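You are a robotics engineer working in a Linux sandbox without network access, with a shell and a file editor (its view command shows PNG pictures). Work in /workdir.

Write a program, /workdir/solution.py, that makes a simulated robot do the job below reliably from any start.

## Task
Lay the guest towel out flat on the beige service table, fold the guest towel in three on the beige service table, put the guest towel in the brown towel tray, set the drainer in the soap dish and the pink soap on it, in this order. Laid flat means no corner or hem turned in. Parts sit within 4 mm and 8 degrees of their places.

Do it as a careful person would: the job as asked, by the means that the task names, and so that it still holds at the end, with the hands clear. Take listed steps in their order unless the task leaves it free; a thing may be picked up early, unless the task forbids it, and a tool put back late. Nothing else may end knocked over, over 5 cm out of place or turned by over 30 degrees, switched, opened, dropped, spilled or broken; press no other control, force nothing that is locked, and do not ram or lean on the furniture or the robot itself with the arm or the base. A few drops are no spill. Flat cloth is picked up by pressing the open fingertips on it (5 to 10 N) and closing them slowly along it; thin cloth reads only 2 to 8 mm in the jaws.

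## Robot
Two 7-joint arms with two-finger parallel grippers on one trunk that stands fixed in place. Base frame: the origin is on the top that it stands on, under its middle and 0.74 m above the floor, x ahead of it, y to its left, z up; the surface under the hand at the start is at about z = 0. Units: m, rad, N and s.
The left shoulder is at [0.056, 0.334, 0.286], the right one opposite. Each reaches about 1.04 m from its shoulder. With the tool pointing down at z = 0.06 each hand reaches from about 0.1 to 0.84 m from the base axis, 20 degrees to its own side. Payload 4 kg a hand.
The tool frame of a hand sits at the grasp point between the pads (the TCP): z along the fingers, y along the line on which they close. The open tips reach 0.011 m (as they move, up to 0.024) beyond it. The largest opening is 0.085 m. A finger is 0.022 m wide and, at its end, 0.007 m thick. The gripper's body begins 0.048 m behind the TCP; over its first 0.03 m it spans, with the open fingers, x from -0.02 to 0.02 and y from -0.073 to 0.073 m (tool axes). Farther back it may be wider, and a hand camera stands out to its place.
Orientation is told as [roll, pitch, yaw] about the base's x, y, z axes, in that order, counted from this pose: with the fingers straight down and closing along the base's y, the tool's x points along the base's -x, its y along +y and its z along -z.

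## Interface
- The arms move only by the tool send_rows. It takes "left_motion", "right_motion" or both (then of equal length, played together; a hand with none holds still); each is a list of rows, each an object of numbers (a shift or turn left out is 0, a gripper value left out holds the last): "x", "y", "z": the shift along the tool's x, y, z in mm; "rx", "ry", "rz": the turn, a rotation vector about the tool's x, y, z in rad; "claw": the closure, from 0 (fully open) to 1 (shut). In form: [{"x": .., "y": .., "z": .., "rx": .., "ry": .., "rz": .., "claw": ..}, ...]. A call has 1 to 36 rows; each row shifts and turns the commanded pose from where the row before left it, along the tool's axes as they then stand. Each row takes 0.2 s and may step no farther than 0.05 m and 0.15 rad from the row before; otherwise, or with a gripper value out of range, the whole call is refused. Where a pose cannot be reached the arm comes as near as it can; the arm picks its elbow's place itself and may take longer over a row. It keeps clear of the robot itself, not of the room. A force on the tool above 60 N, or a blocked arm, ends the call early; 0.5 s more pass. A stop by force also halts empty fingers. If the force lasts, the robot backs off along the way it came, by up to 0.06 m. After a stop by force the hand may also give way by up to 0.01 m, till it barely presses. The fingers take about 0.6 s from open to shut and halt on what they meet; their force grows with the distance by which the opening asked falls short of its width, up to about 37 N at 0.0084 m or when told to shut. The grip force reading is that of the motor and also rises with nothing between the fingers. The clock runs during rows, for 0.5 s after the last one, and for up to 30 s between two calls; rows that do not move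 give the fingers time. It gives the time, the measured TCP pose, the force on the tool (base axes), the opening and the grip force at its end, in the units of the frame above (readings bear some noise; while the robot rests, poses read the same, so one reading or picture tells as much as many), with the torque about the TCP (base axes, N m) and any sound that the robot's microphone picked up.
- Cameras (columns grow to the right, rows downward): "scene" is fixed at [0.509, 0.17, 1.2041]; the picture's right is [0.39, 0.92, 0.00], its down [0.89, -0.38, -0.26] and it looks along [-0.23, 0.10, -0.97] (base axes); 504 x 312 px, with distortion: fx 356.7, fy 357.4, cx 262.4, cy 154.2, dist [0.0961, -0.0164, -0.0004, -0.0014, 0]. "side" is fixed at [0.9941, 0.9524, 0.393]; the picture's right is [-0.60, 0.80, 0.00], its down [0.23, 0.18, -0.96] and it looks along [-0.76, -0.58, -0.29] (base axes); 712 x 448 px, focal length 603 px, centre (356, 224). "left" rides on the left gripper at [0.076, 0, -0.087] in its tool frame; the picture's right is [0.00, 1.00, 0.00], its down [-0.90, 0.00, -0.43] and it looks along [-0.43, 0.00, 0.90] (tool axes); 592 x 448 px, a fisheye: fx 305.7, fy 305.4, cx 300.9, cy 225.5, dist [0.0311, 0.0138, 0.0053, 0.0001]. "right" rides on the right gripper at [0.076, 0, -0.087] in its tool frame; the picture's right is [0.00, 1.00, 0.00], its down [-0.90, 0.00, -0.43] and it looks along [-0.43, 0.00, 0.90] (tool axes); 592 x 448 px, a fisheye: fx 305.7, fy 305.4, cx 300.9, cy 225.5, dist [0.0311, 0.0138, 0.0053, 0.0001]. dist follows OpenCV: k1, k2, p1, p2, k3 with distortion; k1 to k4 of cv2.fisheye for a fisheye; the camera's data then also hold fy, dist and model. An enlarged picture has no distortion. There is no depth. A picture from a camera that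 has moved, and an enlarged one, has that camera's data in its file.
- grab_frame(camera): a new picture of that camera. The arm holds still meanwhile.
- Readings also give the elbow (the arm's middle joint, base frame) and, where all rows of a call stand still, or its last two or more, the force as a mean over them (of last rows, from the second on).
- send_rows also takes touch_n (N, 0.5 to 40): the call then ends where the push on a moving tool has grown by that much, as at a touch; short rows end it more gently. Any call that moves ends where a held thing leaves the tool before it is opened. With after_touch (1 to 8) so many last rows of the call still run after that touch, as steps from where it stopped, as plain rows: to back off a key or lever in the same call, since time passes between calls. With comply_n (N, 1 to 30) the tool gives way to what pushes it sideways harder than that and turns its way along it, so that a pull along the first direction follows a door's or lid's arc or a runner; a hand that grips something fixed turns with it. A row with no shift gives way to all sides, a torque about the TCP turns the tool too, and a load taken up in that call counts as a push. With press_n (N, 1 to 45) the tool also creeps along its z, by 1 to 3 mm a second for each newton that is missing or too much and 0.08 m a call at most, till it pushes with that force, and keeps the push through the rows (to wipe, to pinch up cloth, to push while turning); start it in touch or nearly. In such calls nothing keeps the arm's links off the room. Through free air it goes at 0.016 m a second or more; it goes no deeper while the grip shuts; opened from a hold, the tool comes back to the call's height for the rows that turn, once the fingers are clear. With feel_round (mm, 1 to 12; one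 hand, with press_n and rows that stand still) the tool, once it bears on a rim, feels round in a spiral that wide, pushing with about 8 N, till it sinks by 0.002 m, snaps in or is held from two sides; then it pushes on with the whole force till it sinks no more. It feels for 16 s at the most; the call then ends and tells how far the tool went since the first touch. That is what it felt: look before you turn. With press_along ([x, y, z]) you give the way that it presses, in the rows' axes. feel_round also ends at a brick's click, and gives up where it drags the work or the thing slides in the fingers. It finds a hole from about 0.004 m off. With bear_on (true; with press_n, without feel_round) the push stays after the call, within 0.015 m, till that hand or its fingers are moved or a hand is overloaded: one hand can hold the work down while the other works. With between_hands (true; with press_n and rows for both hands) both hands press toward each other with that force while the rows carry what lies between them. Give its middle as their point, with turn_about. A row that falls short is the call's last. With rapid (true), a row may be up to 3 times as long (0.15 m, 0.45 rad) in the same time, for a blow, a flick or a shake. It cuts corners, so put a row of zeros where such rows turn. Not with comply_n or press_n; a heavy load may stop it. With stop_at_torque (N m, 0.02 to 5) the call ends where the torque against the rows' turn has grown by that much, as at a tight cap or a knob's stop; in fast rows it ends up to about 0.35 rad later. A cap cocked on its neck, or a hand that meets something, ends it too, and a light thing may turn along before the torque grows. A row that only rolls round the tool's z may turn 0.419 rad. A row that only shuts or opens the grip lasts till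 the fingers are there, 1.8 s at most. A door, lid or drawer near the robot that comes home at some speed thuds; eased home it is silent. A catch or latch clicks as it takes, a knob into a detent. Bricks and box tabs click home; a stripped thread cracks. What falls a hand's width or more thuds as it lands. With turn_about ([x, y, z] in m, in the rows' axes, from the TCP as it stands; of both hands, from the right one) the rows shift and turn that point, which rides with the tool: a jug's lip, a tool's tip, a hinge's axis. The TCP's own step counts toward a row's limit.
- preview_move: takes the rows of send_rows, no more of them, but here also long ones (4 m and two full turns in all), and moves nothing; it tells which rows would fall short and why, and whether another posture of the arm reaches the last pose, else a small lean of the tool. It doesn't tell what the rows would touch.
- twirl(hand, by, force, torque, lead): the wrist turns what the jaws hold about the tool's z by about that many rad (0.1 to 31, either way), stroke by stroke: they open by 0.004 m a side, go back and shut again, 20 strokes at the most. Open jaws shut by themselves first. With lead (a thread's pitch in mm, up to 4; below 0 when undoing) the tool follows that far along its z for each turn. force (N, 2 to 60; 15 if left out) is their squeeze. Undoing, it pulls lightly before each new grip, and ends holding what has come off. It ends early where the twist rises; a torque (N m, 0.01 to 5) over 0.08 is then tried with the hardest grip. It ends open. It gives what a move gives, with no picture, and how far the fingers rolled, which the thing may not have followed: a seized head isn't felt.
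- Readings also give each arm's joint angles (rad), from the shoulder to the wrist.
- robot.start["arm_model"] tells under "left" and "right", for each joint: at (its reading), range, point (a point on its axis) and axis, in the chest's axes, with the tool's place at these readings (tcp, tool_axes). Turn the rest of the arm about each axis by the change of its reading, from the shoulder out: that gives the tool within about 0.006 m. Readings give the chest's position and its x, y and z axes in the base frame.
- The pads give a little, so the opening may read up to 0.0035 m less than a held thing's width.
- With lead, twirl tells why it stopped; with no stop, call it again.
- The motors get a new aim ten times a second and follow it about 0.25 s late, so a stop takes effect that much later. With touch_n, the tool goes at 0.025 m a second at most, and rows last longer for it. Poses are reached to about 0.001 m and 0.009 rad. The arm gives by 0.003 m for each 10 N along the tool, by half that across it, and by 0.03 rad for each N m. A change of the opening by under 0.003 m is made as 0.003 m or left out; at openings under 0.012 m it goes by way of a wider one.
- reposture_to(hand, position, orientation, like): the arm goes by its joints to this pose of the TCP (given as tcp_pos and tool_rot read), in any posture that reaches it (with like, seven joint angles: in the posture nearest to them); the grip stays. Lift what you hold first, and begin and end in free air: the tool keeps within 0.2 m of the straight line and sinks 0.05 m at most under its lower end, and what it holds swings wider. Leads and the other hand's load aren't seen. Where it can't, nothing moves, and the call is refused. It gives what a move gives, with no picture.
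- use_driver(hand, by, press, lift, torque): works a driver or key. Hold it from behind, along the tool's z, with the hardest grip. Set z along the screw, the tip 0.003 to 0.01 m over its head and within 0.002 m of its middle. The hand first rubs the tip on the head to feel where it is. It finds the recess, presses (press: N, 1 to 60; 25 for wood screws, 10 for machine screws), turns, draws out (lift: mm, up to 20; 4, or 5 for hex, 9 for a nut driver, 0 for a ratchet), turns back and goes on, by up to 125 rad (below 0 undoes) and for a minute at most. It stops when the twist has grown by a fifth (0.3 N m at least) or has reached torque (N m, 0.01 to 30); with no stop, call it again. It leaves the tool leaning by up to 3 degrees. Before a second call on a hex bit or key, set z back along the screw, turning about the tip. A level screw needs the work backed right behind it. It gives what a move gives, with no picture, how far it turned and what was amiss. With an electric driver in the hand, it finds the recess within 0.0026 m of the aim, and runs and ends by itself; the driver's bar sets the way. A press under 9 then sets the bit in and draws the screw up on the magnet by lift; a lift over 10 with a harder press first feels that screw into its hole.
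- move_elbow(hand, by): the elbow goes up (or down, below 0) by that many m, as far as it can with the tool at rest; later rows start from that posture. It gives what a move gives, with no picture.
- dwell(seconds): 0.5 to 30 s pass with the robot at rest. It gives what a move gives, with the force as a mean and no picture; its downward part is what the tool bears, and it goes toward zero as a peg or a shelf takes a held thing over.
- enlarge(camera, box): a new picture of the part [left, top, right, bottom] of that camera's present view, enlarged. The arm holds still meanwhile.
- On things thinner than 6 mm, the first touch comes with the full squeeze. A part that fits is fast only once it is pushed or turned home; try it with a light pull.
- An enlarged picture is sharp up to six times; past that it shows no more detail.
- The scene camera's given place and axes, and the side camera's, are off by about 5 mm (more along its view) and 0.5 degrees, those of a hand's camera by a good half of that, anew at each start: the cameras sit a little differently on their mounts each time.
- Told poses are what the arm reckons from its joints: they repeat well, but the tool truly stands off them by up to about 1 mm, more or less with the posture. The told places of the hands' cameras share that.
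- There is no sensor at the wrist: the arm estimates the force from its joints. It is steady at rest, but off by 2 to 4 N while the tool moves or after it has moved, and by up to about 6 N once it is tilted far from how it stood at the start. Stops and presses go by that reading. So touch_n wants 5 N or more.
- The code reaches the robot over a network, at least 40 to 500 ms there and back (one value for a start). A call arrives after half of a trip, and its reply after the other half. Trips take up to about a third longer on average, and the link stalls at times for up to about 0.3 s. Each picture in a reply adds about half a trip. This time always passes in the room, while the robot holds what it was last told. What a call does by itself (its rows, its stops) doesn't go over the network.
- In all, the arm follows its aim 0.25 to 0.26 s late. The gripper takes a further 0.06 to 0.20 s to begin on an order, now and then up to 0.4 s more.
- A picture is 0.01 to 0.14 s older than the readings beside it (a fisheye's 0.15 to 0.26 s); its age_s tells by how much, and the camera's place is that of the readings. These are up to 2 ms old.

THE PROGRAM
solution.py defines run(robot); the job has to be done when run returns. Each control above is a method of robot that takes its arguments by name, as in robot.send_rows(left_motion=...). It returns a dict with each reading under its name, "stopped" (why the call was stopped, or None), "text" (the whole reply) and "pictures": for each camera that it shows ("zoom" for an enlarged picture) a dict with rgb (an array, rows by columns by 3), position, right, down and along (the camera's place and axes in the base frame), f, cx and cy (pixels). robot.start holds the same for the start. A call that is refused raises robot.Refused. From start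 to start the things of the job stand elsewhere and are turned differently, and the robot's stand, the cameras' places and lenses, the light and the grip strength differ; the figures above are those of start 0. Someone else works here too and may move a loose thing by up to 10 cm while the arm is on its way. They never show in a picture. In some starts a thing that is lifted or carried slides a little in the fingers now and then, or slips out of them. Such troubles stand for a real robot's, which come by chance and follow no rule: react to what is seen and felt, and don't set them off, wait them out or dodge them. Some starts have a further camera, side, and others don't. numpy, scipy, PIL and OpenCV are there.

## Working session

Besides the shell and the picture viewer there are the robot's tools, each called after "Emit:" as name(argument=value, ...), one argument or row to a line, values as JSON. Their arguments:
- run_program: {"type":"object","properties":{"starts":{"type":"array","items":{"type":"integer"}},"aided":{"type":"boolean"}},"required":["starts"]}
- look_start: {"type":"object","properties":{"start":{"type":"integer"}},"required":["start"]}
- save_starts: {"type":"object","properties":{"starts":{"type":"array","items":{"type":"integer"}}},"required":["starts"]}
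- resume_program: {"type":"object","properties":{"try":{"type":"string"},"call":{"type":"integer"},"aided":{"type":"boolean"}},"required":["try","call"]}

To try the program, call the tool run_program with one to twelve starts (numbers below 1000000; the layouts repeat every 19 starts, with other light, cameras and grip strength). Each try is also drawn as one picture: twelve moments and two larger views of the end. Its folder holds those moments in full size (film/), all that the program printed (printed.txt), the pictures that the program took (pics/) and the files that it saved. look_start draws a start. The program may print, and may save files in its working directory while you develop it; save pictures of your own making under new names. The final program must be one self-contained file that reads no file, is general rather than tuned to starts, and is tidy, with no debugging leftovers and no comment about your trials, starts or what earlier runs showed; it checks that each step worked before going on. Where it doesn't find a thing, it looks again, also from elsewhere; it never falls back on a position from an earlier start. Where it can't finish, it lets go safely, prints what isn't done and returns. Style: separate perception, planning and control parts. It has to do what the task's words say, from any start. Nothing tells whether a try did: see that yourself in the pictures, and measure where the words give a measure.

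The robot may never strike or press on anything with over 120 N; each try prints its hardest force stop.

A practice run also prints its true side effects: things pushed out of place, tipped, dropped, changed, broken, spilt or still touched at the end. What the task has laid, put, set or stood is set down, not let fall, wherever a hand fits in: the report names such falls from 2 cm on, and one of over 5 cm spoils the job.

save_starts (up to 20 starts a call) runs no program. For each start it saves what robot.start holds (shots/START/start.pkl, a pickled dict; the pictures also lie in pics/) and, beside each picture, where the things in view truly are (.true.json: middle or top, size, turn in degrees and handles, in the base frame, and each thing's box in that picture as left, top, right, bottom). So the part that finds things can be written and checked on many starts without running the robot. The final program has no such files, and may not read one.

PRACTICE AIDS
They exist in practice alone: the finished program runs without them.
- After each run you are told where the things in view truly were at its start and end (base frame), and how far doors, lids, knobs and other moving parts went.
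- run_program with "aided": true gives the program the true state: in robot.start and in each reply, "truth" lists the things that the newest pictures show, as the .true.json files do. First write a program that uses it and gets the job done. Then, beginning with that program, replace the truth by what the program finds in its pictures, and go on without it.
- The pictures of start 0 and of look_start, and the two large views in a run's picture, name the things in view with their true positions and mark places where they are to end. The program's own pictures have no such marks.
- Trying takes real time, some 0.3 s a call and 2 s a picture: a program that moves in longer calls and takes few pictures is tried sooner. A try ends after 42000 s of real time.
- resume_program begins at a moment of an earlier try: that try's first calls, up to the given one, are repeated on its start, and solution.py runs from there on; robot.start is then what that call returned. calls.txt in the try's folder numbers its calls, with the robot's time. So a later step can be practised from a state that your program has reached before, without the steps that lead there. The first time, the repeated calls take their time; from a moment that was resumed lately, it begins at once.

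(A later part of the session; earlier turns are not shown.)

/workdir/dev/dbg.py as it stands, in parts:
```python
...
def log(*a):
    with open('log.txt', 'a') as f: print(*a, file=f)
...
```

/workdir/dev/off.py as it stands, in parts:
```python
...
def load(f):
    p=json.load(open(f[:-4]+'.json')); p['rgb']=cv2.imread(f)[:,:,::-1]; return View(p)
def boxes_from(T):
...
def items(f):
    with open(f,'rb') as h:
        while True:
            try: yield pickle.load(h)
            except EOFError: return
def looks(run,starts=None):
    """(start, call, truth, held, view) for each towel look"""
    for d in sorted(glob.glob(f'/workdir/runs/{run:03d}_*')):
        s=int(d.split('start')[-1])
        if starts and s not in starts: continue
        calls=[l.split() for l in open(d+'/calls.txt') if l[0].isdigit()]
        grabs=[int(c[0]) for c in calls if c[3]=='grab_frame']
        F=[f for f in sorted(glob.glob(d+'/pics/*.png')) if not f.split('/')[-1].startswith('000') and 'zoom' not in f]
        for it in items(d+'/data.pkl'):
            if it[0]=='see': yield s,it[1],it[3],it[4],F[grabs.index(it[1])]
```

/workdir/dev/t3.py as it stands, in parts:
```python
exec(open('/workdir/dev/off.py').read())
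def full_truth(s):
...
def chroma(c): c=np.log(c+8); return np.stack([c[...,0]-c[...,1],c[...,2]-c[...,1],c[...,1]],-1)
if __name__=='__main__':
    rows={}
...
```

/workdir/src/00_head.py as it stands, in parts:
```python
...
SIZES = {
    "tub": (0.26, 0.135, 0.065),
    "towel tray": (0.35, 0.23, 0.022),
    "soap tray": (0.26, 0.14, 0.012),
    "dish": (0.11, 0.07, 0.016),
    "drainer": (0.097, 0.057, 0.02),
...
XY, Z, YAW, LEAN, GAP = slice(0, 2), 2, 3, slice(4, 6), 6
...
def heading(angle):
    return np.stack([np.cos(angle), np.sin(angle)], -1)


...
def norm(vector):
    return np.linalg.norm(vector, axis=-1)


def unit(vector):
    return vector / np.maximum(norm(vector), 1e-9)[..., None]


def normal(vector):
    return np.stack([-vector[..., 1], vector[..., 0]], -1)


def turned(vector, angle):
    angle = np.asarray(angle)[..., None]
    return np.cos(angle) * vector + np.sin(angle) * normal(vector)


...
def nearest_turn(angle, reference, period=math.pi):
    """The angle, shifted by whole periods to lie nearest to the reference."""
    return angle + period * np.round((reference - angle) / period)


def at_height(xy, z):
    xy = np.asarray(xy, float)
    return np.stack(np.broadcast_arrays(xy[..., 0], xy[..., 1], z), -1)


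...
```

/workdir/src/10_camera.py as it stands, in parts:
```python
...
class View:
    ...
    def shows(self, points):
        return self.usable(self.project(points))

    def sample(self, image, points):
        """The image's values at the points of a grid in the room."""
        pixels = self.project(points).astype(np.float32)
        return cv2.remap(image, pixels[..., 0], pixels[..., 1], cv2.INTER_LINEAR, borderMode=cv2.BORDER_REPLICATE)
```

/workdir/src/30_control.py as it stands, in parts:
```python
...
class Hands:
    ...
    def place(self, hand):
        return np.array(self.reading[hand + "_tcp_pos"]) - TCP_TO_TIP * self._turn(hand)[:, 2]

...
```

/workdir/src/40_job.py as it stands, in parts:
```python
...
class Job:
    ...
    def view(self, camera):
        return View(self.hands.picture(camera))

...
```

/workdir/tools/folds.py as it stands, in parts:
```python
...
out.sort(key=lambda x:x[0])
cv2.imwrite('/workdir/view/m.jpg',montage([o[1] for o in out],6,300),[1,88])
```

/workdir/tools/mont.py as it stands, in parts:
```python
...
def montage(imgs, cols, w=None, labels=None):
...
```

Emit:
run_program(
  starts=[9,19,22,23,25,26,29,30,31,33,35,37],
  aided=true,
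)

```text
start 9: the program ran to its end; ended at 74 s after 55 calls; force stops 0; side effects: none; picture: runs/016_start9/film.png
truly, at the start (base frame, m): guest towel middle [0.445, 0.4, 0.024], its own corners [[0.449, 0.276, 0.007], [0.54, 0.328, 0.007], [0.467, 0.522, 0.024], [0.346, 0.496, 0.048]], 27% lying open; beige service table top [0.269, 0.085, 0.0], turned 45.0 degrees; towel tray top [0.193, -0.203, 0.004], turned 46.0 degrees; soap drainer middle [0.703, 0.165, 0.014], turned 135.0 degrees; guest soap middle [0.759, 0.222, 0.015], turned 135.0 degrees; laundry tub middle [0.447, 0.402, 0.033], turned 20.0 degrees; soap dish middle [0.636, 0.099, 0.012], turned 135.0 degrees; brown towel tray middle [0.193, -0.203, 0.011], turned 46.0 degrees; soap tray middle [0.693, 0.156, 0.006], turned 45.0 degrees
truly, at the end (base frame, m): guest towel middle [0.445, 0.4, 0.024], its own corners [[0.449, 0.276, 0.007], [0.54, 0.328, 0.007], [0.467, 0.522, 0.024], [0.346, 0.496, 0.048]], 27% lying open; beige service table top [0.269, 0.085, 0.0], turned 45.0 degrees; towel tray top [0.193, -0.203, 0.004], turned 46.0 degrees; soap drainer middle [0.637, 0.101, 0.019], turned 135.0 degrees; guest soap middle [0.691, 0.168, 0.015], turned 136.0 degrees; soap dish middle [0.636, 0.099, 0.012], turned 135.0 degrees; soap tray middle [0.693, 0.156, 0.006], turned 45.0 degrees; laundry tub middle [0.447, 0.402, 0.033], turned 20.0 degrees; brown towel tray middle [0.193, -0.203, 0.011], turned 46.0 degrees

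start 19: the program ran to its end; ended at 71 s after 55 calls; force stops 0; side effects: none; picture: runs/016_start19/film.png
truly, at the start (base frame, m): guest towel middle [0.077, 0.527, 0.024], its own corners [[0.2, 0.541, 0.007], [0.141, 0.628, 0.007], [-0.047, 0.54, 0.024], [-0.012, 0.42, 0.048]], 27% lying open; beige service table top [0.18, 0.2, 0.0], turned 90.0 degrees; towel tray top [0.324, -0.174, 0.004], turned 96.0 degrees; soap drainer middle [0.43, 0.564, 0.014], turned 180.0 degrees; guest soap middle [0.43, 0.644, 0.015], turned 180.0 degrees; soap dish middle [0.43, 0.47, 0.012], turned 180.0 degrees; soap tray middle [0.43, 0.55, 0.006], turned 90.0 degrees; brown towel tray middle [0.324, -0.174, 0.011], turned 96.0 degrees; laundry tub middle [0.075, 0.529, 0.033], turned 115.0 degrees
truly, at the end (base frame, m): guest towel middle [0.077, 0.527, 0.024], its own corners [[0.2, 0.541, 0.007], [0.141, 0.628, 0.007], [-0.047, 0.54, 0.024], [-0.012, 0.42, 0.048]], 27% lying open; beige service table top [0.18, 0.2, 0.0], turned 90.0 degrees; towel tray top [0.324, -0.174, 0.004], turned 96.0 degrees; soap drainer middle [0.43, 0.472, 0.019], turned -180.0 degrees; guest soap middle [0.429, 0.564, 0.015], turned -179.0 degrees; soap dish middle [0.43, 0.47, 0.012], turned -180.0 degrees; soap tray middle [0.43, 0.55, 0.006], turned 90.0 degrees; laundry tub middle [0.075, 0.529, 0.033], turned 115.0 degrees; brown towel tray middle [0.324, -0.174, 0.011], turned 96.0 degrees

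start 22: the program ran to its end; ended at 82 s after 55 calls; force stops 0; side effects: none; picture: runs/016_start22/film.png
truly, at the start (base frame, m): guest towel middle [0.264, 0.175, 0.024], its own corners [[0.352, 0.087, 0.007], [0.383, 0.188, 0.007], [0.196, 0.279, 0.024], [0.125, 0.176, 0.048]], 27% lying open; beige service table top [0.33, -0.15, 0.0], turned 90.0 degrees; towel tray top [0.495, -0.434, 0.004], turned 105.0 degrees; soap drainer middle [0.58, 0.214, 0.014], turned 180.0 degrees; guest soap middle [0.58, 0.294, 0.015], turned 180.0 degrees; laundry tub middle [0.264, 0.177, 0.033], turned 64.0 degrees; soap tray middle [0.58, 0.2, 0.006], turned 90.0 degrees; soap dish middle [0.58, 0.12, 0.012], turned 180.0 degrees
truly, at the end (base frame, m): guest towel middle [0.264, 0.175, 0.024], its own corners [[0.352, 0.087, 0.007], [0.383, 0.188, 0.007], [0.196, 0.279, 0.024], [0.125, 0.176, 0.048]], 27% lying open; beige service table top [0.33, -0.15, 0.0], turned 90.0 degrees; towel tray top [0.495, -0.434, 0.004], turned 105.0 degrees; soap drainer middle [0.581, 0.12, 0.019], turned -180.0 degrees; guest soap middle [0.581, 0.119, 0.04], turned 180.0 degrees; soap dish middle [0.58, 0.12, 0.012], turned -180.0 degrees; soap tray middle [0.58, 0.2, 0.006], turned 90.0 degrees; laundry tub middle [0.264, 0.177, 0.033], turned 64.0 degrees; brown towel tray middle [0.495, -0.434, 0.011], turned 105.0 degrees

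start 23: the program ran to its end; ended at 68 s after 55 calls; force stops 0; side effects: none; picture: runs/016_start23/film.png
truly, at the start (base frame, m): guest towel middle [0.324, 0.195, 0.024], its own corners [[0.447, 0.19, 0.007], [0.403, 0.285, 0.007], [0.204, 0.227, 0.024], [0.22, 0.103, 0.048]], 27% lying open; beige service table top [0.33, -0.15, 0.0], turned 90.0 degrees; towel tray top [0.477, -0.377, 0.004], turned 107.0 degrees; soap drainer middle [0.58, 0.214, 0.014], turned 180.0 degrees; guest soap middle [0.58, 0.294, 0.015], turned 180.0 degrees; soap tray middle [0.58, 0.2, 0.006], turned 90.0 degrees; laundry tub middle [0.322, 0.197, 0.033], turned 106.0 degrees; soap dish middle [0.58, 0.12, 0.012], turned 180.0 degrees
truly, at the end (base frame, m): guest towel middle [0.324, 0.195, 0.024], its own corners [[0.447, 0.19, 0.007], [0.403, 0.285, 0.007], [0.204, 0.227, 0.024], [0.22, 0.103, 0.048]], 27% lying open; beige service table top [0.33, -0.15, 0.0], turned 90.0 degrees; towel tray top [0.477, -0.377, 0.004], turned 107.0 degrees; soap drainer middle [0.58, 0.12, 0.019], turned 180.0 degrees; guest soap middle [0.58, 0.119, 0.04], turned 180.0 degrees; soap dish middle [0.58, 0.12, 0.012], turned -180.0 degrees; soap tray middle [0.58, 0.2, 0.006], turned 90.0 degrees; laundry tub middle [0.322, 0.197, 0.033], turned 106.0 degrees; brown towel tray middle [0.477, -0.377, 0.011], turned 107.0 degrees

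start 25: the program ran to its end; ended at 74 s after 55 calls; force stops 0; side effects: none; picture: runs/016_start25/film.png
truly, at the start (base frame, m): guest towel middle [0.315, 0.206, 0.024], its own corners [[0.411, 0.128, 0.007], [0.432, 0.231, 0.007], [0.237, 0.303, 0.024], [0.177, 0.194, 0.048]], 27% lying open; beige service table top [0.33, -0.15, 0.0], turned 90.0 degrees; towel tray top [0.462, -0.442, 0.004], turned 111.0 degrees; soap drainer middle [0.58, 0.214, 0.014], turned 180.0 degrees; guest soap middle [0.58, 0.294, 0.015], turned 180.0 degrees; soap tray middle [0.58, 0.2, 0.006], turned 90.0 degrees; laundry tub middle [0.315, 0.209, 0.033], turned 70.0 degrees; soap dish middle [0.58, 0.12, 0.012], turned 180.0 degrees
truly, at the end (base frame, m): guest towel middle [0.315, 0.206, 0.024], its own corners [[0.411, 0.128, 0.007], [0.432, 0.231, 0.007], [0.237, 0.303, 0.024], [0.177, 0.194, 0.048]], 27% lying open; beige service table top [0.33, -0.15, 0.0], turned 90.0 degrees; towel tray top [0.462, -0.442, 0.004], turned 111.0 degrees; soap drainer middle [0.58, 0.119, 0.019], turned 180.0 degrees; guest soap middle [0.58, 0.118, 0.04], turned -180.0 degrees; soap dish middle [0.58, 0.119, 0.012], turned 180.0 degrees; soap tray middle [0.58, 0.2, 0.006], turned 90.0 degrees; laundry tub middle [0.315, 0.209, 0.033], turned 70.0 degrees; brown towel tray middle [0.462, -0.442, 0.011], turned 111.0 degrees

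start 26: the program ran to its end; ended at 80 s after 55 calls; force stops 0; side effects: none; picture: runs/016_start26/film.png
truly, at the start (base frame, m): guest towel middle [0.306, 0.186, 0.024], its own corners [[0.411, 0.119, 0.007], [0.42, 0.224, 0.007], [0.218, 0.273, 0.024], [0.17, 0.158, 0.048]], 27% lying open; beige service table top [0.33, -0.15, 0.0], turned 90.0 degrees; towel tray top [0.466, -0.427, 0.004], turned 104.0 degrees; soap drainer middle [0.58, 0.214, 0.014], turned 180.0 degrees; guest soap middle [0.58, 0.294, 0.015], turned 180.0 degrees; laundry tub middle [0.306, 0.188, 0.033], turned 76.0 degrees; soap dish middle [0.58, 0.12, 0.012], turned 180.0 degrees; soap tray middle [0.58, 0.2, 0.006], turned 90.0 degrees
truly, at the end (base frame, m): guest towel middle [0.306, 0.186, 0.024], its own corners [[0.411, 0.119, 0.007], [0.42, 0.224, 0.007], [0.218, 0.273, 0.024], [0.17, 0.158, 0.048]], 27% lying open; beige service table top [0.33, -0.15, 0.0], turned 90.0 degrees; towel tray top [0.466, -0.427, 0.004], turned 104.0 degrees; soap drainer middle [0.58, 0.121, 0.019], turned 180.0 degrees; guest soap middle [0.58, 0.121, 0.04], turned -180.0 degrees; soap dish middle [0.58, 0.12, 0.012], turned -180.0 degrees; soap tray middle [0.58, 0.2, 0.006], turned 90.0 degrees; laundry tub middle [0.306, 0.188, 0.033], turned 76.0 degrees; brown towel tray middle [0.466, -0.427, 0.011], turned 104.0 degrees

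start 29: the program ran to its end; ended at 76 s after 55 calls; force stops 0; side effects: none; picture: runs/016_start29/film.png
truly, at the start (base frame, m): guest towel middle [0.294, 0.189, 0.024], its own corners [[0.385, 0.105, 0.007], [0.413, 0.207, 0.007], [0.222, 0.291, 0.024], [0.156, 0.185, 0.048]], 26% lying open; beige service table top [0.33, -0.15, 0.0], turned 90.0 degrees; towel tray top [0.484, -0.399, 0.004], turned 92.0 degrees; soap drainer middle [0.58, 0.214, 0.014], turned 180.0 degrees; guest soap middle [0.58, 0.294, 0.015], turned 180.0 degrees; soap tray middle [0.58, 0.2, 0.006], turned 90.0 degrees; laundry tub middle [0.294, 0.191, 0.033], turned 66.0 degrees; soap dish middle [0.58, 0.12, 0.012], turned 180.0 degrees
truly, at the end (base frame, m): guest towel middle [0.294, 0.189, 0.024], its own corners [[0.385, 0.105, 0.007], [0.413, 0.207, 0.007], [0.222, 0.291, 0.024], [0.156, 0.185, 0.048]], 26% lying open; beige service table top [0.33, -0.15, 0.0], turned 90.0 degrees; towel tray top [0.484, -0.399, 0.004], turned 92.0 degrees; soap drainer middle [0.581, 0.121, 0.019], turned 180.0 degrees; guest soap middle [0.582, 0.12, 0.04], turned 180.0 degrees; soap dish middle [0.58, 0.12, 0.012], turned -180.0 degrees; soap tray middle [0.58, 0.2, 0.006], turned 90.0 degrees; laundry tub middle [0.294, 0.191, 0.033], turned 66.0 degrees; brown towel tray middle [0.484, -0.399, 0.011], turned 92.0 degrees

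start 30: the program ran to its end; ended at 84 s after 55 calls; force stops 0; side effects: none; picture: runs/016_start30/film.png
truly, at the start (base frame, m): guest towel middle [0.351, 0.188, 0.024], its own corners [[0.47, 0.155, 0.007], [0.448, 0.258, 0.007], [0.241, 0.246, 0.024], [0.23, 0.122, 0.048]], 26% lying open; beige service table top [0.33, -0.15, 0.0], turned 90.0 degrees; towel tray top [0.482, -0.439, 0.004], turned 78.0 degrees; soap drainer middle [0.58, 0.214, 0.014], turned 180.0 degrees; guest soap middle [0.58, 0.294, 0.015], turned 180.0 degrees; laundry tub middle [0.35, 0.19, 0.033], turned 93.0 degrees; soap dish middle [0.58, 0.12, 0.012], turned 180.0 degrees; soap tray middle [0.58, 0.2, 0.006], turned 90.0 degrees
truly, at the end (base frame, m): guest towel middle [0.347, 0.186, 0.024], its own corners [[0.465, 0.151, 0.007], [0.446, 0.254, 0.007], [0.238, 0.247, 0.024], [0.223, 0.123, 0.049]], 26% lying open; beige service table top [0.33, -0.15, 0.0], turned 90.0 degrees; towel tray top [0.482, -0.439, 0.004], turned 78.0 degrees; soap drainer middle [0.579, 0.12, 0.019], turned 180.0 degrees; guest soap middle [0.578, 0.119, 0.04], turned -180.0 degrees; soap dish middle [0.58, 0.12, 0.012], turned -180.0 degrees; soap tray middle [0.58, 0.2, 0.006], turned 90.0 degrees; laundry tub middle [0.346, 0.189, 0.033], turned 92.0 degrees; brown towel tray middle [0.482, -0.439, 0.011], turned 78.0 degrees

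start 31: the program ran to its end; ended at 73 s after 55 calls; force stops 0; side effects: none; picture: runs/016_start31/film.png
truly, at the start (base frame, m): guest towel middle [0.3, 0.199, 0.024], its own corners [[0.414, 0.151, 0.007], [0.405, 0.256, 0.007], [0.198, 0.271, 0.024], [0.171, 0.149, 0.048]], 26% lying open; beige service table top [0.33, -0.15, 0.0], turned 90.0 degrees; towel tray top [0.469, -0.41, 0.004], turned 69.0 degrees; soap drainer middle [0.58, 0.214, 0.014], turned 180.0 degrees; guest soap middle [0.58, 0.294, 0.015], turned 180.0 degrees; soap tray middle [0.58, 0.2, 0.006], turned 90.0 degrees; soap dish middle [0.58, 0.12, 0.012], turned 180.0 degrees; laundry tub middle [0.299, 0.202, 0.033], turned 86.0 degrees
truly, at the end (base frame, m): guest towel middle [0.3, 0.199, 0.024], its own corners [[0.414, 0.151, 0.007], [0.405, 0.256, 0.007], [0.198, 0.271, 0.024], [0.171, 0.149, 0.048]], 26% lying open; beige service table top [0.33, -0.15, 0.0], turned 90.0 degrees; towel tray top [0.469, -0.41, 0.004], turned 69.0 degrees; soap drainer middle [0.58, 0.12, 0.019], turned -180.0 degrees; guest soap middle [0.58, 0.119, 0.04], turned 180.0 degrees; soap dish middle [0.58, 0.12, 0.012], turned -180.0 degrees; soap tray middle [0.58, 0.2, 0.006], turned 90.0 degrees; laundry tub middle [0.299, 0.202, 0.033], turned 86.0 degrees; brown towel tray middle [0.469, -0.41, 0.011], turned 69.0 degrees

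start 33: the program ran to its end; ended at 79 s after 55 calls; force stops 0; side effects: none; picture: runs/016_start33/film.png
truly, at the start (base frame, m): guest towel middle [0.332, 0.214, 0.024], its own corners [[0.447, 0.168, 0.007], [0.436, 0.273, 0.007], [0.229, 0.283, 0.024], [0.204, 0.161, 0.048]], 26% lying open; beige service table top [0.33, -0.15, 0.0], turned 90.0 degrees; towel tray top [0.498, -0.501, 0.004], turned 100.0 degrees; soap drainer middle [0.58, 0.214, 0.014], turned 180.0 degrees; guest soap middle [0.58, 0.294, 0.015], turned 180.0 degrees; soap dish middle [0.58, 0.12, 0.012], turned 180.0 degrees; soap tray middle [0.58, 0.2, 0.006], turned 90.0 degrees; laundry tub middle [0.331, 0.216, 0.033], turned 87.0 degrees
truly, at the end (base frame, m): guest towel middle [0.332, 0.214, 0.024], its own corners [[0.447, 0.168, 0.007], [0.436, 0.273, 0.007], [0.229, 0.283, 0.024], [0.204, 0.161, 0.048]], 26% lying open; beige service table top [0.33, -0.15, 0.0], turned 90.0 degrees; towel tray top [0.498, -0.501, 0.004], turned 100.0 degrees; soap drainer middle [0.581, 0.119, 0.019], turned -180.0 degrees; guest soap middle [0.581, 0.118, 0.04], turned 180.0 degrees; soap dish middle [0.58, 0.12, 0.012], turned 180.0 degrees; soap tray middle [0.58, 0.2, 0.006], turned 90.0 degrees; laundry tub middle [0.331, 0.216, 0.033], turned 87.0 degrees; brown towel tray middle [0.498, -0.501, 0.011], turned 100.0 degrees

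start 35: the program ran to its end; ended at 68 s after 46 calls; force stops 0; side effects: none; picture: runs/016_start35/film.png
truly, at the start (base frame, m): guest towel middle [0.296, 0.195, 0.024], its own corners [[0.419, 0.189, 0.007], [0.376, 0.284, 0.007], [0.176, 0.228, 0.024], [0.192, 0.104, 0.048]], 26% lying open; beige service table top [0.33, -0.15, 0.0], turned 90.0 degrees; towel tray top [0.501, -0.512, 0.004], turned 103.0 degrees; soap drainer middle [0.58, 0.214, 0.014], turned 180.0 degrees; guest soap middle [0.58, 0.294, 0.015], turned 180.0 degrees; soap dish middle [0.58, 0.12, 0.012], turned 180.0 degrees; soap tray middle [0.58, 0.2, 0.006], turned 90.0 degrees; laundry tub middle [0.294, 0.197, 0.033], turned 106.0 degrees
truly, at the end (base frame, m): guest towel middle [0.296, 0.195, 0.024], its own corners [[0.419, 0.189, 0.007], [0.376, 0.284, 0.007], [0.176, 0.228, 0.024], [0.192, 0.104, 0.048]], 26% lying open; beige service table top [0.33, -0.15, 0.0], turned 90.0 degrees; towel tray top [0.501, -0.512, 0.004], turned 103.0 degrees; soap drainer middle [0.579, 0.12, 0.019], turned -180.0 degrees; guest soap middle [0.587, 0.288, 0.015], turned -155.0 degrees; soap tray middle [0.58, 0.2, 0.006], turned 90.0 degrees; soap dish middle [0.58, 0.12, 0.012], turned -180.0 degrees; laundry tub middle [0.294, 0.197, 0.033], turned 106.0 degrees; brown towel tray middle [0.501, -0.512, 0.011], turned 103.0 degrees

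start 37: the program ran to its end; ended at 61 s after 46 calls; force stops 0; side effects: none; picture: runs/016_start37/film.png
truly, at the start (base frame, m): guest towel middle [0.255, 0.202, 0.024], its own corners [[0.359, 0.136, 0.007], [0.368, 0.241, 0.007], [0.166, 0.289, 0.024], [0.119, 0.174, 0.048]], 26% lying open; beige service table top [0.33, -0.15, 0.0], turned 90.0 degrees; towel tray top [0.495, -0.499, 0.004], turned 98.0 degrees; soap drainer middle [0.58, 0.214, 0.014], turned 180.0 degrees; guest soap middle [0.58, 0.294, 0.015], turned 180.0 degrees; soap tray middle [0.58, 0.2, 0.006], turned 90.0 degrees; laundry tub middle [0.254, 0.205, 0.033], turned 76.0 degrees; soap dish middle [0.58, 0.12, 0.012], turned 180.0 degrees
truly, at the end (base frame, m): guest towel middle [0.255, 0.202, 0.024], its own corners [[0.359, 0.136, 0.007], [0.368, 0.241, 0.007], [0.166, 0.289, 0.024], [0.119, 0.174, 0.048]], 26% lying open; beige service table top [0.33, -0.15, 0.0], turned 90.0 degrees; towel tray top [0.495, -0.499, 0.004], turned 98.0 degrees; soap drainer middle [0.58, 0.119, 0.019], turned -180.0 degrees; guest soap middle [0.574, 0.293, 0.015], turned -162.0 degrees; soap tray middle [0.58, 0.2, 0.006], turned 90.0 degrees; soap dish middle [0.58, 0.12, 0.012], turned -180.0 degrees; laundry tub middle [0.254, 0.205, 0.033], turned 76.0 degrees; brown towel tray middle [0.495, -0.499, 0.011], turned 98.0 degrees
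```

```bash
cd /workdir && for s in 9 19 22 23 25 26 29 30 31 33 35 37; do echo -n "s$s: "; grep -E "HELD|EVENT|!!" runs/016_start$s/log.txt | sed 's/HELD //; s/drainer/d/; s/lifted/L/; s/carried/C/; s/above/A/; s/\. */ /g; s/  */ /g' | cut -c1-90 | awk '/EVENT|!!/{printf "<<%s>> ",$0; next}{NF-=2; printf "%s; ",$0}'; echo; done; grep -E "grip|touch" runs/016_start3[57]/log.txt
```

```text
s9: d L [-0 0 1 ] 0; d C [-1 -0 2 ] 0; d A [-0 -0 2 ] 0; <<EVENT moved guest soap at soap over [-0 068 -0 054 0 0 0 ]>> 
s19: d L [ 1 -1 -2 ] 0; d C [ 0 -1 -3 ] 0; d A [ 1 -1 -3 ] 0; <<EVENT moved guest soap at soap over [-0 001 -0 08 0 0 0 ]>> 
s22: d L [ 0 -0 -3 ] 0; d C [-0 -0 -3 ] 0; d A [ 1 -0 -3 ] 0; soap L [ 1 -0 -6 ] 0; soap C [ 1 0 -6 ] 0; soap A [ 1 -1 -6 ] 0; 
s23: d L [-0 -0 -2 ] 0; d C [ 0 0 -2 ] 0; d A [-0 -0 -3 ] 0; soap L [ 0 -0 -6 ] 0; soap C [-0 0 -7 ] 0; soap A [ 0 -0 -7 ] 0; 
s25: d L [-0 1 -3 ] 0; d C [-1 0 -2 ] 0; d A [-0 1 -2 ] 0; soap L [ 0 0 -6 ] 0; soap C [ 1 1 -5 ] 0; soap A [ 0 1 -5 ] 0; 
s26: d L [ 1 -1 -2 ] 0; d C [ 1 -0 -2 ] 0; d A [ 1 -0 -3 ] 0; soap L [ 0 -1 -6 ] 0; soap C [-0 -0 -5 ] 0; soap A [ 0 -1 -5 ] 0; 
s29: d L [ 1 -0 -3 ] 0; d C [-0 0 -3 ] 0; d A [ 1 -0 -3 ] 0; soap L [ 0 -0 -7 ] 0; soap C [ 0 0 -7 ] 0; soap A [ 1 -1 -7 ] 0; 
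s30: d L [-0 0 -2 ] 0; <<EVENT moved guest towel at d C [-0 004 -0 002 0 0 0 ]>> <<EVENT moved laundry tub at d C [-0 004 -0 001 0 0 0 ]>> d C [-0 1 -2 ] 0; d A [-0 0 -2 ] 0; soap L [ 1 2 -7 ] 0; soap C [-0 1 -6 ] 0; soap A [-0 1 -6 ] 0; 
s31: d L [ 0 0 -3 ] 0; d C [-0 1 -3 ] 0; d A [-0 0 -3 ] 0; soap L [ 0 0 -6 ] 0; soap C [-0 0 -6 ] 0; soap A [ 1 0 -6 ] 0; 
s33: d L [ 1 1 -2 ] 0; d C [-0 0 -2 ] 0; d A [ 1 -0 -2 ] 0; soap L [ 0 0 -6 ] 0; soap C [ 0 -1 -7 ] 0; soap A [ 0 -0 -6 ] 0; 
s35: d L [ 1 -0 -3 ] 0; d C [ 0 0 -3 ] 0; d A [ 1 -0 -3 ] 0; soap L [ 7 6 32 ] 0; << !! [46] miss 0 181 stopped in row 1 (left hand): the held thing left the tool; the comman>> <<EVENT the load slipped out of the fingers>> 
s37: d L [-0 0 -1 ] 0; d C [-1 0 -2 ] 0; d A [-0 -0 -2 ] 0; soap L [-3 -0 22 ] 24; << !! [46] miss 0 174 stopped in row 1 (left hand): the held thing left the tool; the comman>> <<EVENT the load slipped out of the fingers>> 
runs/016_start35/log.txt:  grip 0.0568 29.0 [-0.001 -0.     0.   ] [0.5, -0.2, 1.5]
runs/016_start35/log.txt:  touch True [-0.001 -0.    -0.005] [-0.4, -1.8, 2.0]
runs/016_start35/log.txt:  grip 0.042 28.3 [-0. -0.  0.] [-0.5, -0.7, 0.5]
runs/016_start37/log.txt:  grip 0.057 38.8 [ 0.    -0.     0.001] [2.2, -1.5, -0.7]
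runs/016_start37/log.txt:  touch True [-0.    -0.    -0.005] [0.0, 1.0, 0.4]
runs/016_start37/log.txt:  grip 0.0419 38.8 [-0.001  0.     0.   ] [-0.4, -0.8, 1.3]
```

```bash
cd /workdir && cat > src/11_things.py <<'EOF'


# ======================================================================================
# Perception: the rigid things
# ======================================================================================

# Hue and least strength of each colour, in the plane of log red and log blue over green,
# counted from the colour of the table top.
COLOURS = {"wood": (-1.08, 0.14), "pink": (0.25, 0.08), "brown": (-0.15, 0.04), "blue": (2.3, 0.08)}


def tints(view):
    """Each pixel's colour against the picture's usual one, and whether there is light enough to tell."""
    smooth = cv2.GaussianBlur(view.rgb, (0, 0), 0.8)
    lit = smooth.max(-1) > 0.2 * np.median(smooth)
    logs = np.log(smooth + 3)
    tint = logs[..., [0, 2]] - logs[..., [1]]
    return tint - np.median(tint[smooth.max(-1) > np.median(smooth)], 0), lit


def evidence(view, name):
    """For each pixel, from 1 where it looks like the thing to -1 where like its ground; 0 can't tell."""
    tint, lit = tints(view)

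    def like(colour):
        hue, least = COLOURS[colour]
        return np.clip((tint @ heading(hue) - 0.8 * np.abs(tint @ normal(heading(hue)))) / least - 0.5, 0, 1)

    if name == "dish":
        signs = (1 - 2 * like("blue")) * (1 - np.maximum(like("wood"), like("pink")))
    else:
        signs = 2 * like({"towel tray": "brown", "soap tray": "blue", "drainer": "wood", "soap": "pink"}[name]) - 1
    return (signs * lit).astype(np.float32)


def rough_place(view, signs, shape, reach):
    """The best match of a box's border within reach of where the shape stands, on a coarse grid."""
    cell, band = shape.width / 16, shape.width / 5
    half = math.ceil((norm(shape.corners(band)[0] - shape.centre)) / cell)
    patch = cell * np.moveaxis(np.mgrid[-half:half + 1, -half:half + 1], 0, -1)
    count = half + math.ceil(reach / cell)
    cells = at_height(shape.centre + cell * np.moveaxis(np.mgrid[-count:count + 1, -count:count + 1], 0, -1), shape.top)
    plan = view.sample(signs, cells) * view.shows(cells)
    matches = []
    for angle in np.arange(0, math.pi, math.pi / 30):
        distance = replace(shape, centre=np.zeros(2), angle=angle).distance(patch)
        inner, outer = (distance < 0) & (distance > -band), (distance > 0) & (distance < band)
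        scores = cv2.matchTemplate(plan, (inner / inner.sum() - outer / outer.sum()).astype(np.float32), cv2.TM_CCORR)
        row, column = np.unravel_index(scores.argmax(), scores.shape)
        matches.append((scores.max(), replace(shape, centre=cells[row + half, column + half, XY], angle=angle)))
    return max(matches, key=lambda match: match[0])[1]


def border_match(view, signs, box, height, blur):
    """From 0 to 1: how well the box's silhouette parts the thing's colour from its ground."""
    corners, offsets = box.corners(), np.linspace(-2.2, 2.2, 12)
    sides = np.roll(corners, -1, 0) - corners
    outward = -normal(unit(sides))
    z = box.top - height * (((view.place[XY] - corners) * outward).sum(-1) > 0)
    along = corners + np.linspace(0.1, 0.9, 17)[:, None, None] * sides
    points = at_height(along + blur * offsets[:, None, None, None] * outward, z).reshape(len(offsets), -1, 3)
    weights = -offsets * np.exp(-offsets ** 2 / 2)
    return weights @ (view.sample(signs, points) * view.shows(points)).mean(1) / np.abs(weights).sum()


def find_box(view, name, shape, reach):
    """The thing's box within reach of where the shape stands, and how well it matches."""
    signs, height = evidence(view, name), SIZES[name][2]
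    box = rough_place(view, signs, shape, reach)
    pixel = norm(view.place - at_height(box.centre, box.top)) / view.focal[0]
    for blur in (box.width / 12, max(0.002, 1.5 * pixel)):
        def nudged(steps, box=box, blur=blur):
            return replace(box, centre=box.centre + blur * steps[:2], angle=box.angle + 2 * blur * steps[2] / box.length)

        fit = optimize.minimize(lambda steps: -border_match(view, signs, nudged(steps), height, blur), np.zeros(3),
                                method="Nelder-Mead",
                                options={"initial_simplex": np.vstack([np.zeros(3), np.eye(3)]), "xatol": 0.02})
        box = nudged(fit.x)
    return box, -fit.fun
EOF
cat > dev/t11.py <<'EOF'
exec(open('/workdir/dev/off.py').read())
def pics(runs):
    for d in sorted(sum([glob.glob(f'/workdir/runs/{r:03d}_*') for r in runs],[])):
        calls=[l.split() for l in open(d+'/calls.txt') if l[0].isdigit()]
        grabs=[int(c[0]) for c in calls if c[3]=='grab_frame']
        F=[f for f in sorted(glob.glob(d+'/pics/*.png')) if not f.split('/')[-1].startswith('000') and 'zoom' not in f]
        for it in items(d+'/data.pkl'):
            if it[0]=='pic': yield d[14:],it[1],boxes_from(it[4].values()),it[5],F[grabs.index(it[2])]
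if __name__=='__main__':
    R={}; off={}
    for d,tag,B,aim,f in pics([15,16]):
        names={'towel tray':['towel tray'],'soap tray':['soap tray','dish','drainer','soap'],'cal1':['dish'],'cal2':['dish'],'drainer':['drainer'],'drainer over':['drainer'],'soap':['soap'],'soap over':['soap'],'drainer done':['dish','drainer'],'soap done':['dish','drainer','soap'],'drainer carried':['dish'],'soap carried':['drainer'],'drainer lifted':['drainer'],'soap lifted':['soap']}.get(tag,[])
        v=load(f)
        for n in names:
            b=B[n]; t=time.time(); r,sc=find_box(v,n,replace(b,centre=b.centre+0.02,angle=0),0.12); e=turned(r.centre-b.centre,-aim[YAW])*1e3
            if tag=='cal1': off[d]=(r.centre,e)
            if tag=='cal2': off[d]=turned((r.centre-off[d][0])/2,-aim[YAW])*1e3
            if tag[:3] in ('dra','soa') and tag!='soap tray' or tag=='cal2': e=e-off[d]
            R.setdefault((tag,n),[]).append((*e,math.degrees(nearest_turn(r.angle-b.angle,0)),sc,time.time()-t))
            if norm(e)>12 or sc<0.4: print('BAD',f[14:],tag,n,e,round(sc,2))
    for k,r in R.items():
        r=np.array(r); print(f'{k[0]:16s}{k[1]:11s} med',np.median(r[:,:3],0).round(1),'p90',np.percentile(np.abs(r[:,:3]),90,axis=0).round(1),'max',np.abs(r[:,:3]).max(0).round(1),'score',np.percentile(r[:,3],[0,10,50]).round(2),r[:,4].max().round(1))
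    print(np.array(list(off.values())).T.round(1))
EOF
python3 dev/t11.py
```

```text
BAD 015_start5/pics/021_left.png cal2 dish [-1.061 -1.528] 0.4
BAD 015_start5/pics/035_left.png drainer carried dish [-0.335  3.109] 0.31
BAD 015_start5/pics/044_left.png drainer done dish [   0.198 -205.194] 0.34
BAD 015_start9/pics/014_left.png soap tray dish [-100.859  -49.424] 0.31
BAD 015_start9/pics/021_left.png cal2 dish [ 0.808 -1.365] 0.37
BAD 016_start19/pics/054_left.png soap lifted soap [ 5.516 -2.604] 0.2
BAD 016_start23/pics/034_left.png drainer carried dish [-0.814  0.908] 0.4
BAD 016_start25/pics/055_left.png soap lifted soap [-0.881  1.54 ] 0.39
BAD 016_start26/pics/014_left.png soap tray dish [-116.852  -93.61 ] 0.33
BAD 016_start31/pics/014_right.png soap tray dish [-2.023 -5.49 ] 0.32
BAD 016_start35/pics/014_left.png soap tray dish [-119.702  -99.461] 0.33
BAD 016_start35/pics/035_left.png drainer carried dish [ 5.321 -3.046] 0.36
BAD 016_start37/pics/014_left.png soap tray dish [-1.015 -1.816] 0.37
BAD 016_start37/pics/035_left.png drainer carried dish [-1.068 -1.501] 0.32
BAD 016_start37/pics/054_left.png soap lifted soap [-8.95   4.025] 0.22
BAD 016_start9/pics/014_left.png soap tray dish [-102.446  -43.137] 0.32
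BAD 016_start9/pics/021_left.png cal2 dish [ 1.739 -2.978] 0.36
BAD 016_start9/pics/034_left.png drainer carried dish [-11.255  90.454] 0.29
BAD 016_start9/pics/049_left.png soap over soap [ 2.93 -1.57] 0.38
BAD 016_start9/pics/054_left.png soap lifted soap [ 1.711 -2.265] 0.37
towel tray      towel tray  med [-1.7 -0.2  0.1] p90 [4.8 5.  0.7] max [5.3 6.8 0.9] score [0.45 0.53 0.69] 0.1
soap tray       soap tray   med [-1.1 -0.5 -0.1] p90 [2.9 3.  0.3] max [3.8 5.3 0.4] score [0.57 0.68 0.87] 0.2
soap tray       dish        med [-2.  -1.5  0.4] p90 [106.8  62.7  89.7] max [119.7  99.5  90. ] score [0.31 0.32 0.47] 0.1
soap tray       drainer     med [-0.9 -1.4 -0. ] p90 [3.2 3.4 1. ] max [4.3 3.9 3. ] score [0.48 0.52 0.69] 0.1
soap tray       soap        med [-0.8 -0.4 -0.3] p90 [3.1 3.7 1.3] max [4.5 4.8 1.7] score [0.49 0.62 0.74] 0.1
cal1            dish        med [-0.3 -0.5 -0.2] p90 [2.6 2.4 0.5] max [5.3 2.7 1.9] score [0.54 0.64 0.76] 0.1
cal2            dish        med [ 0.1 -0.3 -0.1] p90 [1.6 2.1 4.1] max [1.7 3.  6.9] score [0.36 0.39 0.68] 0.1
drainer         drainer     med [ 0.5 -0.1  0.8] p90 [1.3 2.4 0.9] max [1.8 3.2 0.9] score [0.61 0.67 0.82] 0.1
drainer over    drainer     med [ 1.1  0.5 -0. ] p90 [2.8 2.2 0.4] max [4.3 2.7 1.1] score [0.55 0.61 0.79] 0.1
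drainer lifted  drainer     med [ 0.6  0.6 -0.1] p90 [2.6 2.7 0.5] max [4.4 3.5 0.6] score [0.46 0.49 0.73] 0.1
drainer carried dish        med [1.8 1.  0. ] p90 [5.4 3.5 1.8] max [11.3 90.5  2.3] score [0.29 0.32 0.46] 0.1
drainer done    dish        med [0.2 0.4 0.3] p90 [1.7 2.5 2.6] max [  5.1 205.2  89.2] score [0.34 0.42 0.62] 0.1
drainer done    drainer     med [0.1 0.  0.3] p90 [1.9 2.5 0.9] max [2.6 2.8 1. ] score [0.55 0.68 0.8 ] 0.1
soap            soap        med [-0.9  0.4 -0.1] p90 [2.2 2.1 0.6] max [3.2 2.5 0.7] score [0.54 0.62 0.8 ] 0.1
soap over       soap        med [-2.4  0.4 -0.4] p90 [5.3 3.5 1. ] max [8.8 7.5 3.6] score [0.38 0.44 0.63] 0.1
soap lifted     soap        med [-0.5  1.5  1.3] p90 [ 6.5  4.4 10.5] max [11.3  5.4 10.7] score [0.2  0.32 0.51] 0.1
soap carried    drainer     med [0.7 0.5 0.3] p90 [1.8 2.3 0.8] max [2.1 2.8 0.9] score [0.51 0.58 0.65] 0.1
soap done       dish        med [0.5 0.5 0.1] p90 [1.4 2.1 0.7] max [1.7 2.6 2.5] score [0.43 0.53 0.75] 0.1
soap done       drainer     med [0.3 0.5 0.3] p90 [2.1 2.8 0.8] max [3.7 4.  1.1] score [0.49 0.68 0.75] 0.1
soap done       soap        med [-0.5  0.8 -0.3] p90 [2.4 3.5 1.9] max [3.7 5.7 5.1] score [0.5  0.59 0.76] 0.1
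[[-1.9 -2.   1.4 -0.7 -1.3 -1.8  3.6  0.3 -1.6  0.4  3.7 -0.8  1.8 -0.1 -2.  -0.9  0.9 -0.4]
 [-1.1  1.2 -0.6 -0.7  1.5 -4.1 -1.2 -1.3 -2.   2.  -2.6 -2.3 -0.4  1.6  0.5  0.3 -1.7 -5.7]]
```

```bash
cd /workdir && cat > dev/t12.py <<'EOF'
exec(open('/workdir/dev/t11.py').read().split("if __name__")[0])
sys.path.insert(0,'tools'); from mont import *
want=[a.split(':') for a in sys.argv[1:]]; ims=[]
for d,tag,B,aim,f in pics([15,16]):
    for w in want:
        if d.endswith(w[0]) and tag==w[1].replace('_',' '):
            n=w[2].replace('_',' '); v=load(f); b=B[n]; r,sc=find_box(v,n,b,0.02); h=0.7*b.length
            g=at_height(b.centre+np.moveaxis(np.mgrid[-h:h:300j,-h:h:300j],0,-1),b.top)
            for im in (v.sample(v.rgb,g)[...,::-1].clip(0,255).astype(np.uint8).copy(),cv2.cvtColor((127*(1+v.sample(evidence(v,n),g))).astype(np.uint8),cv2.COLOR_GRAY2BGR)):
                cv2.polylines(im,[np.rint(((r.corners()-b.centre+h)/(2*h)*299)[:,::-1]).astype(np.int32)],True,(0,0,255),1); ims.append(im)
cv2.imwrite('view/m.jpg',montage(ims,6,300),[1,90])
EOF
python3 dev/t12.py 015_start5:cal2:dish 015_start9:cal2:dish 016_start9:cal1:dish 016_start37:cal1:dish 016_start37:cal2:dish 016_start26:soap_tray:dish 015_start5:drainer_done:dish 016_start37:drainer:drainer 016_start9:soap_over:soap 016_start19:soap_over:soap 016_start25:soap_done:soap 016_start30:soap_done:soap 016_start23:towel_tray:towel_tray 015_start5:towel_tray:towel_tray 016_start31:soap:soap
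```

```text
(no output)
```

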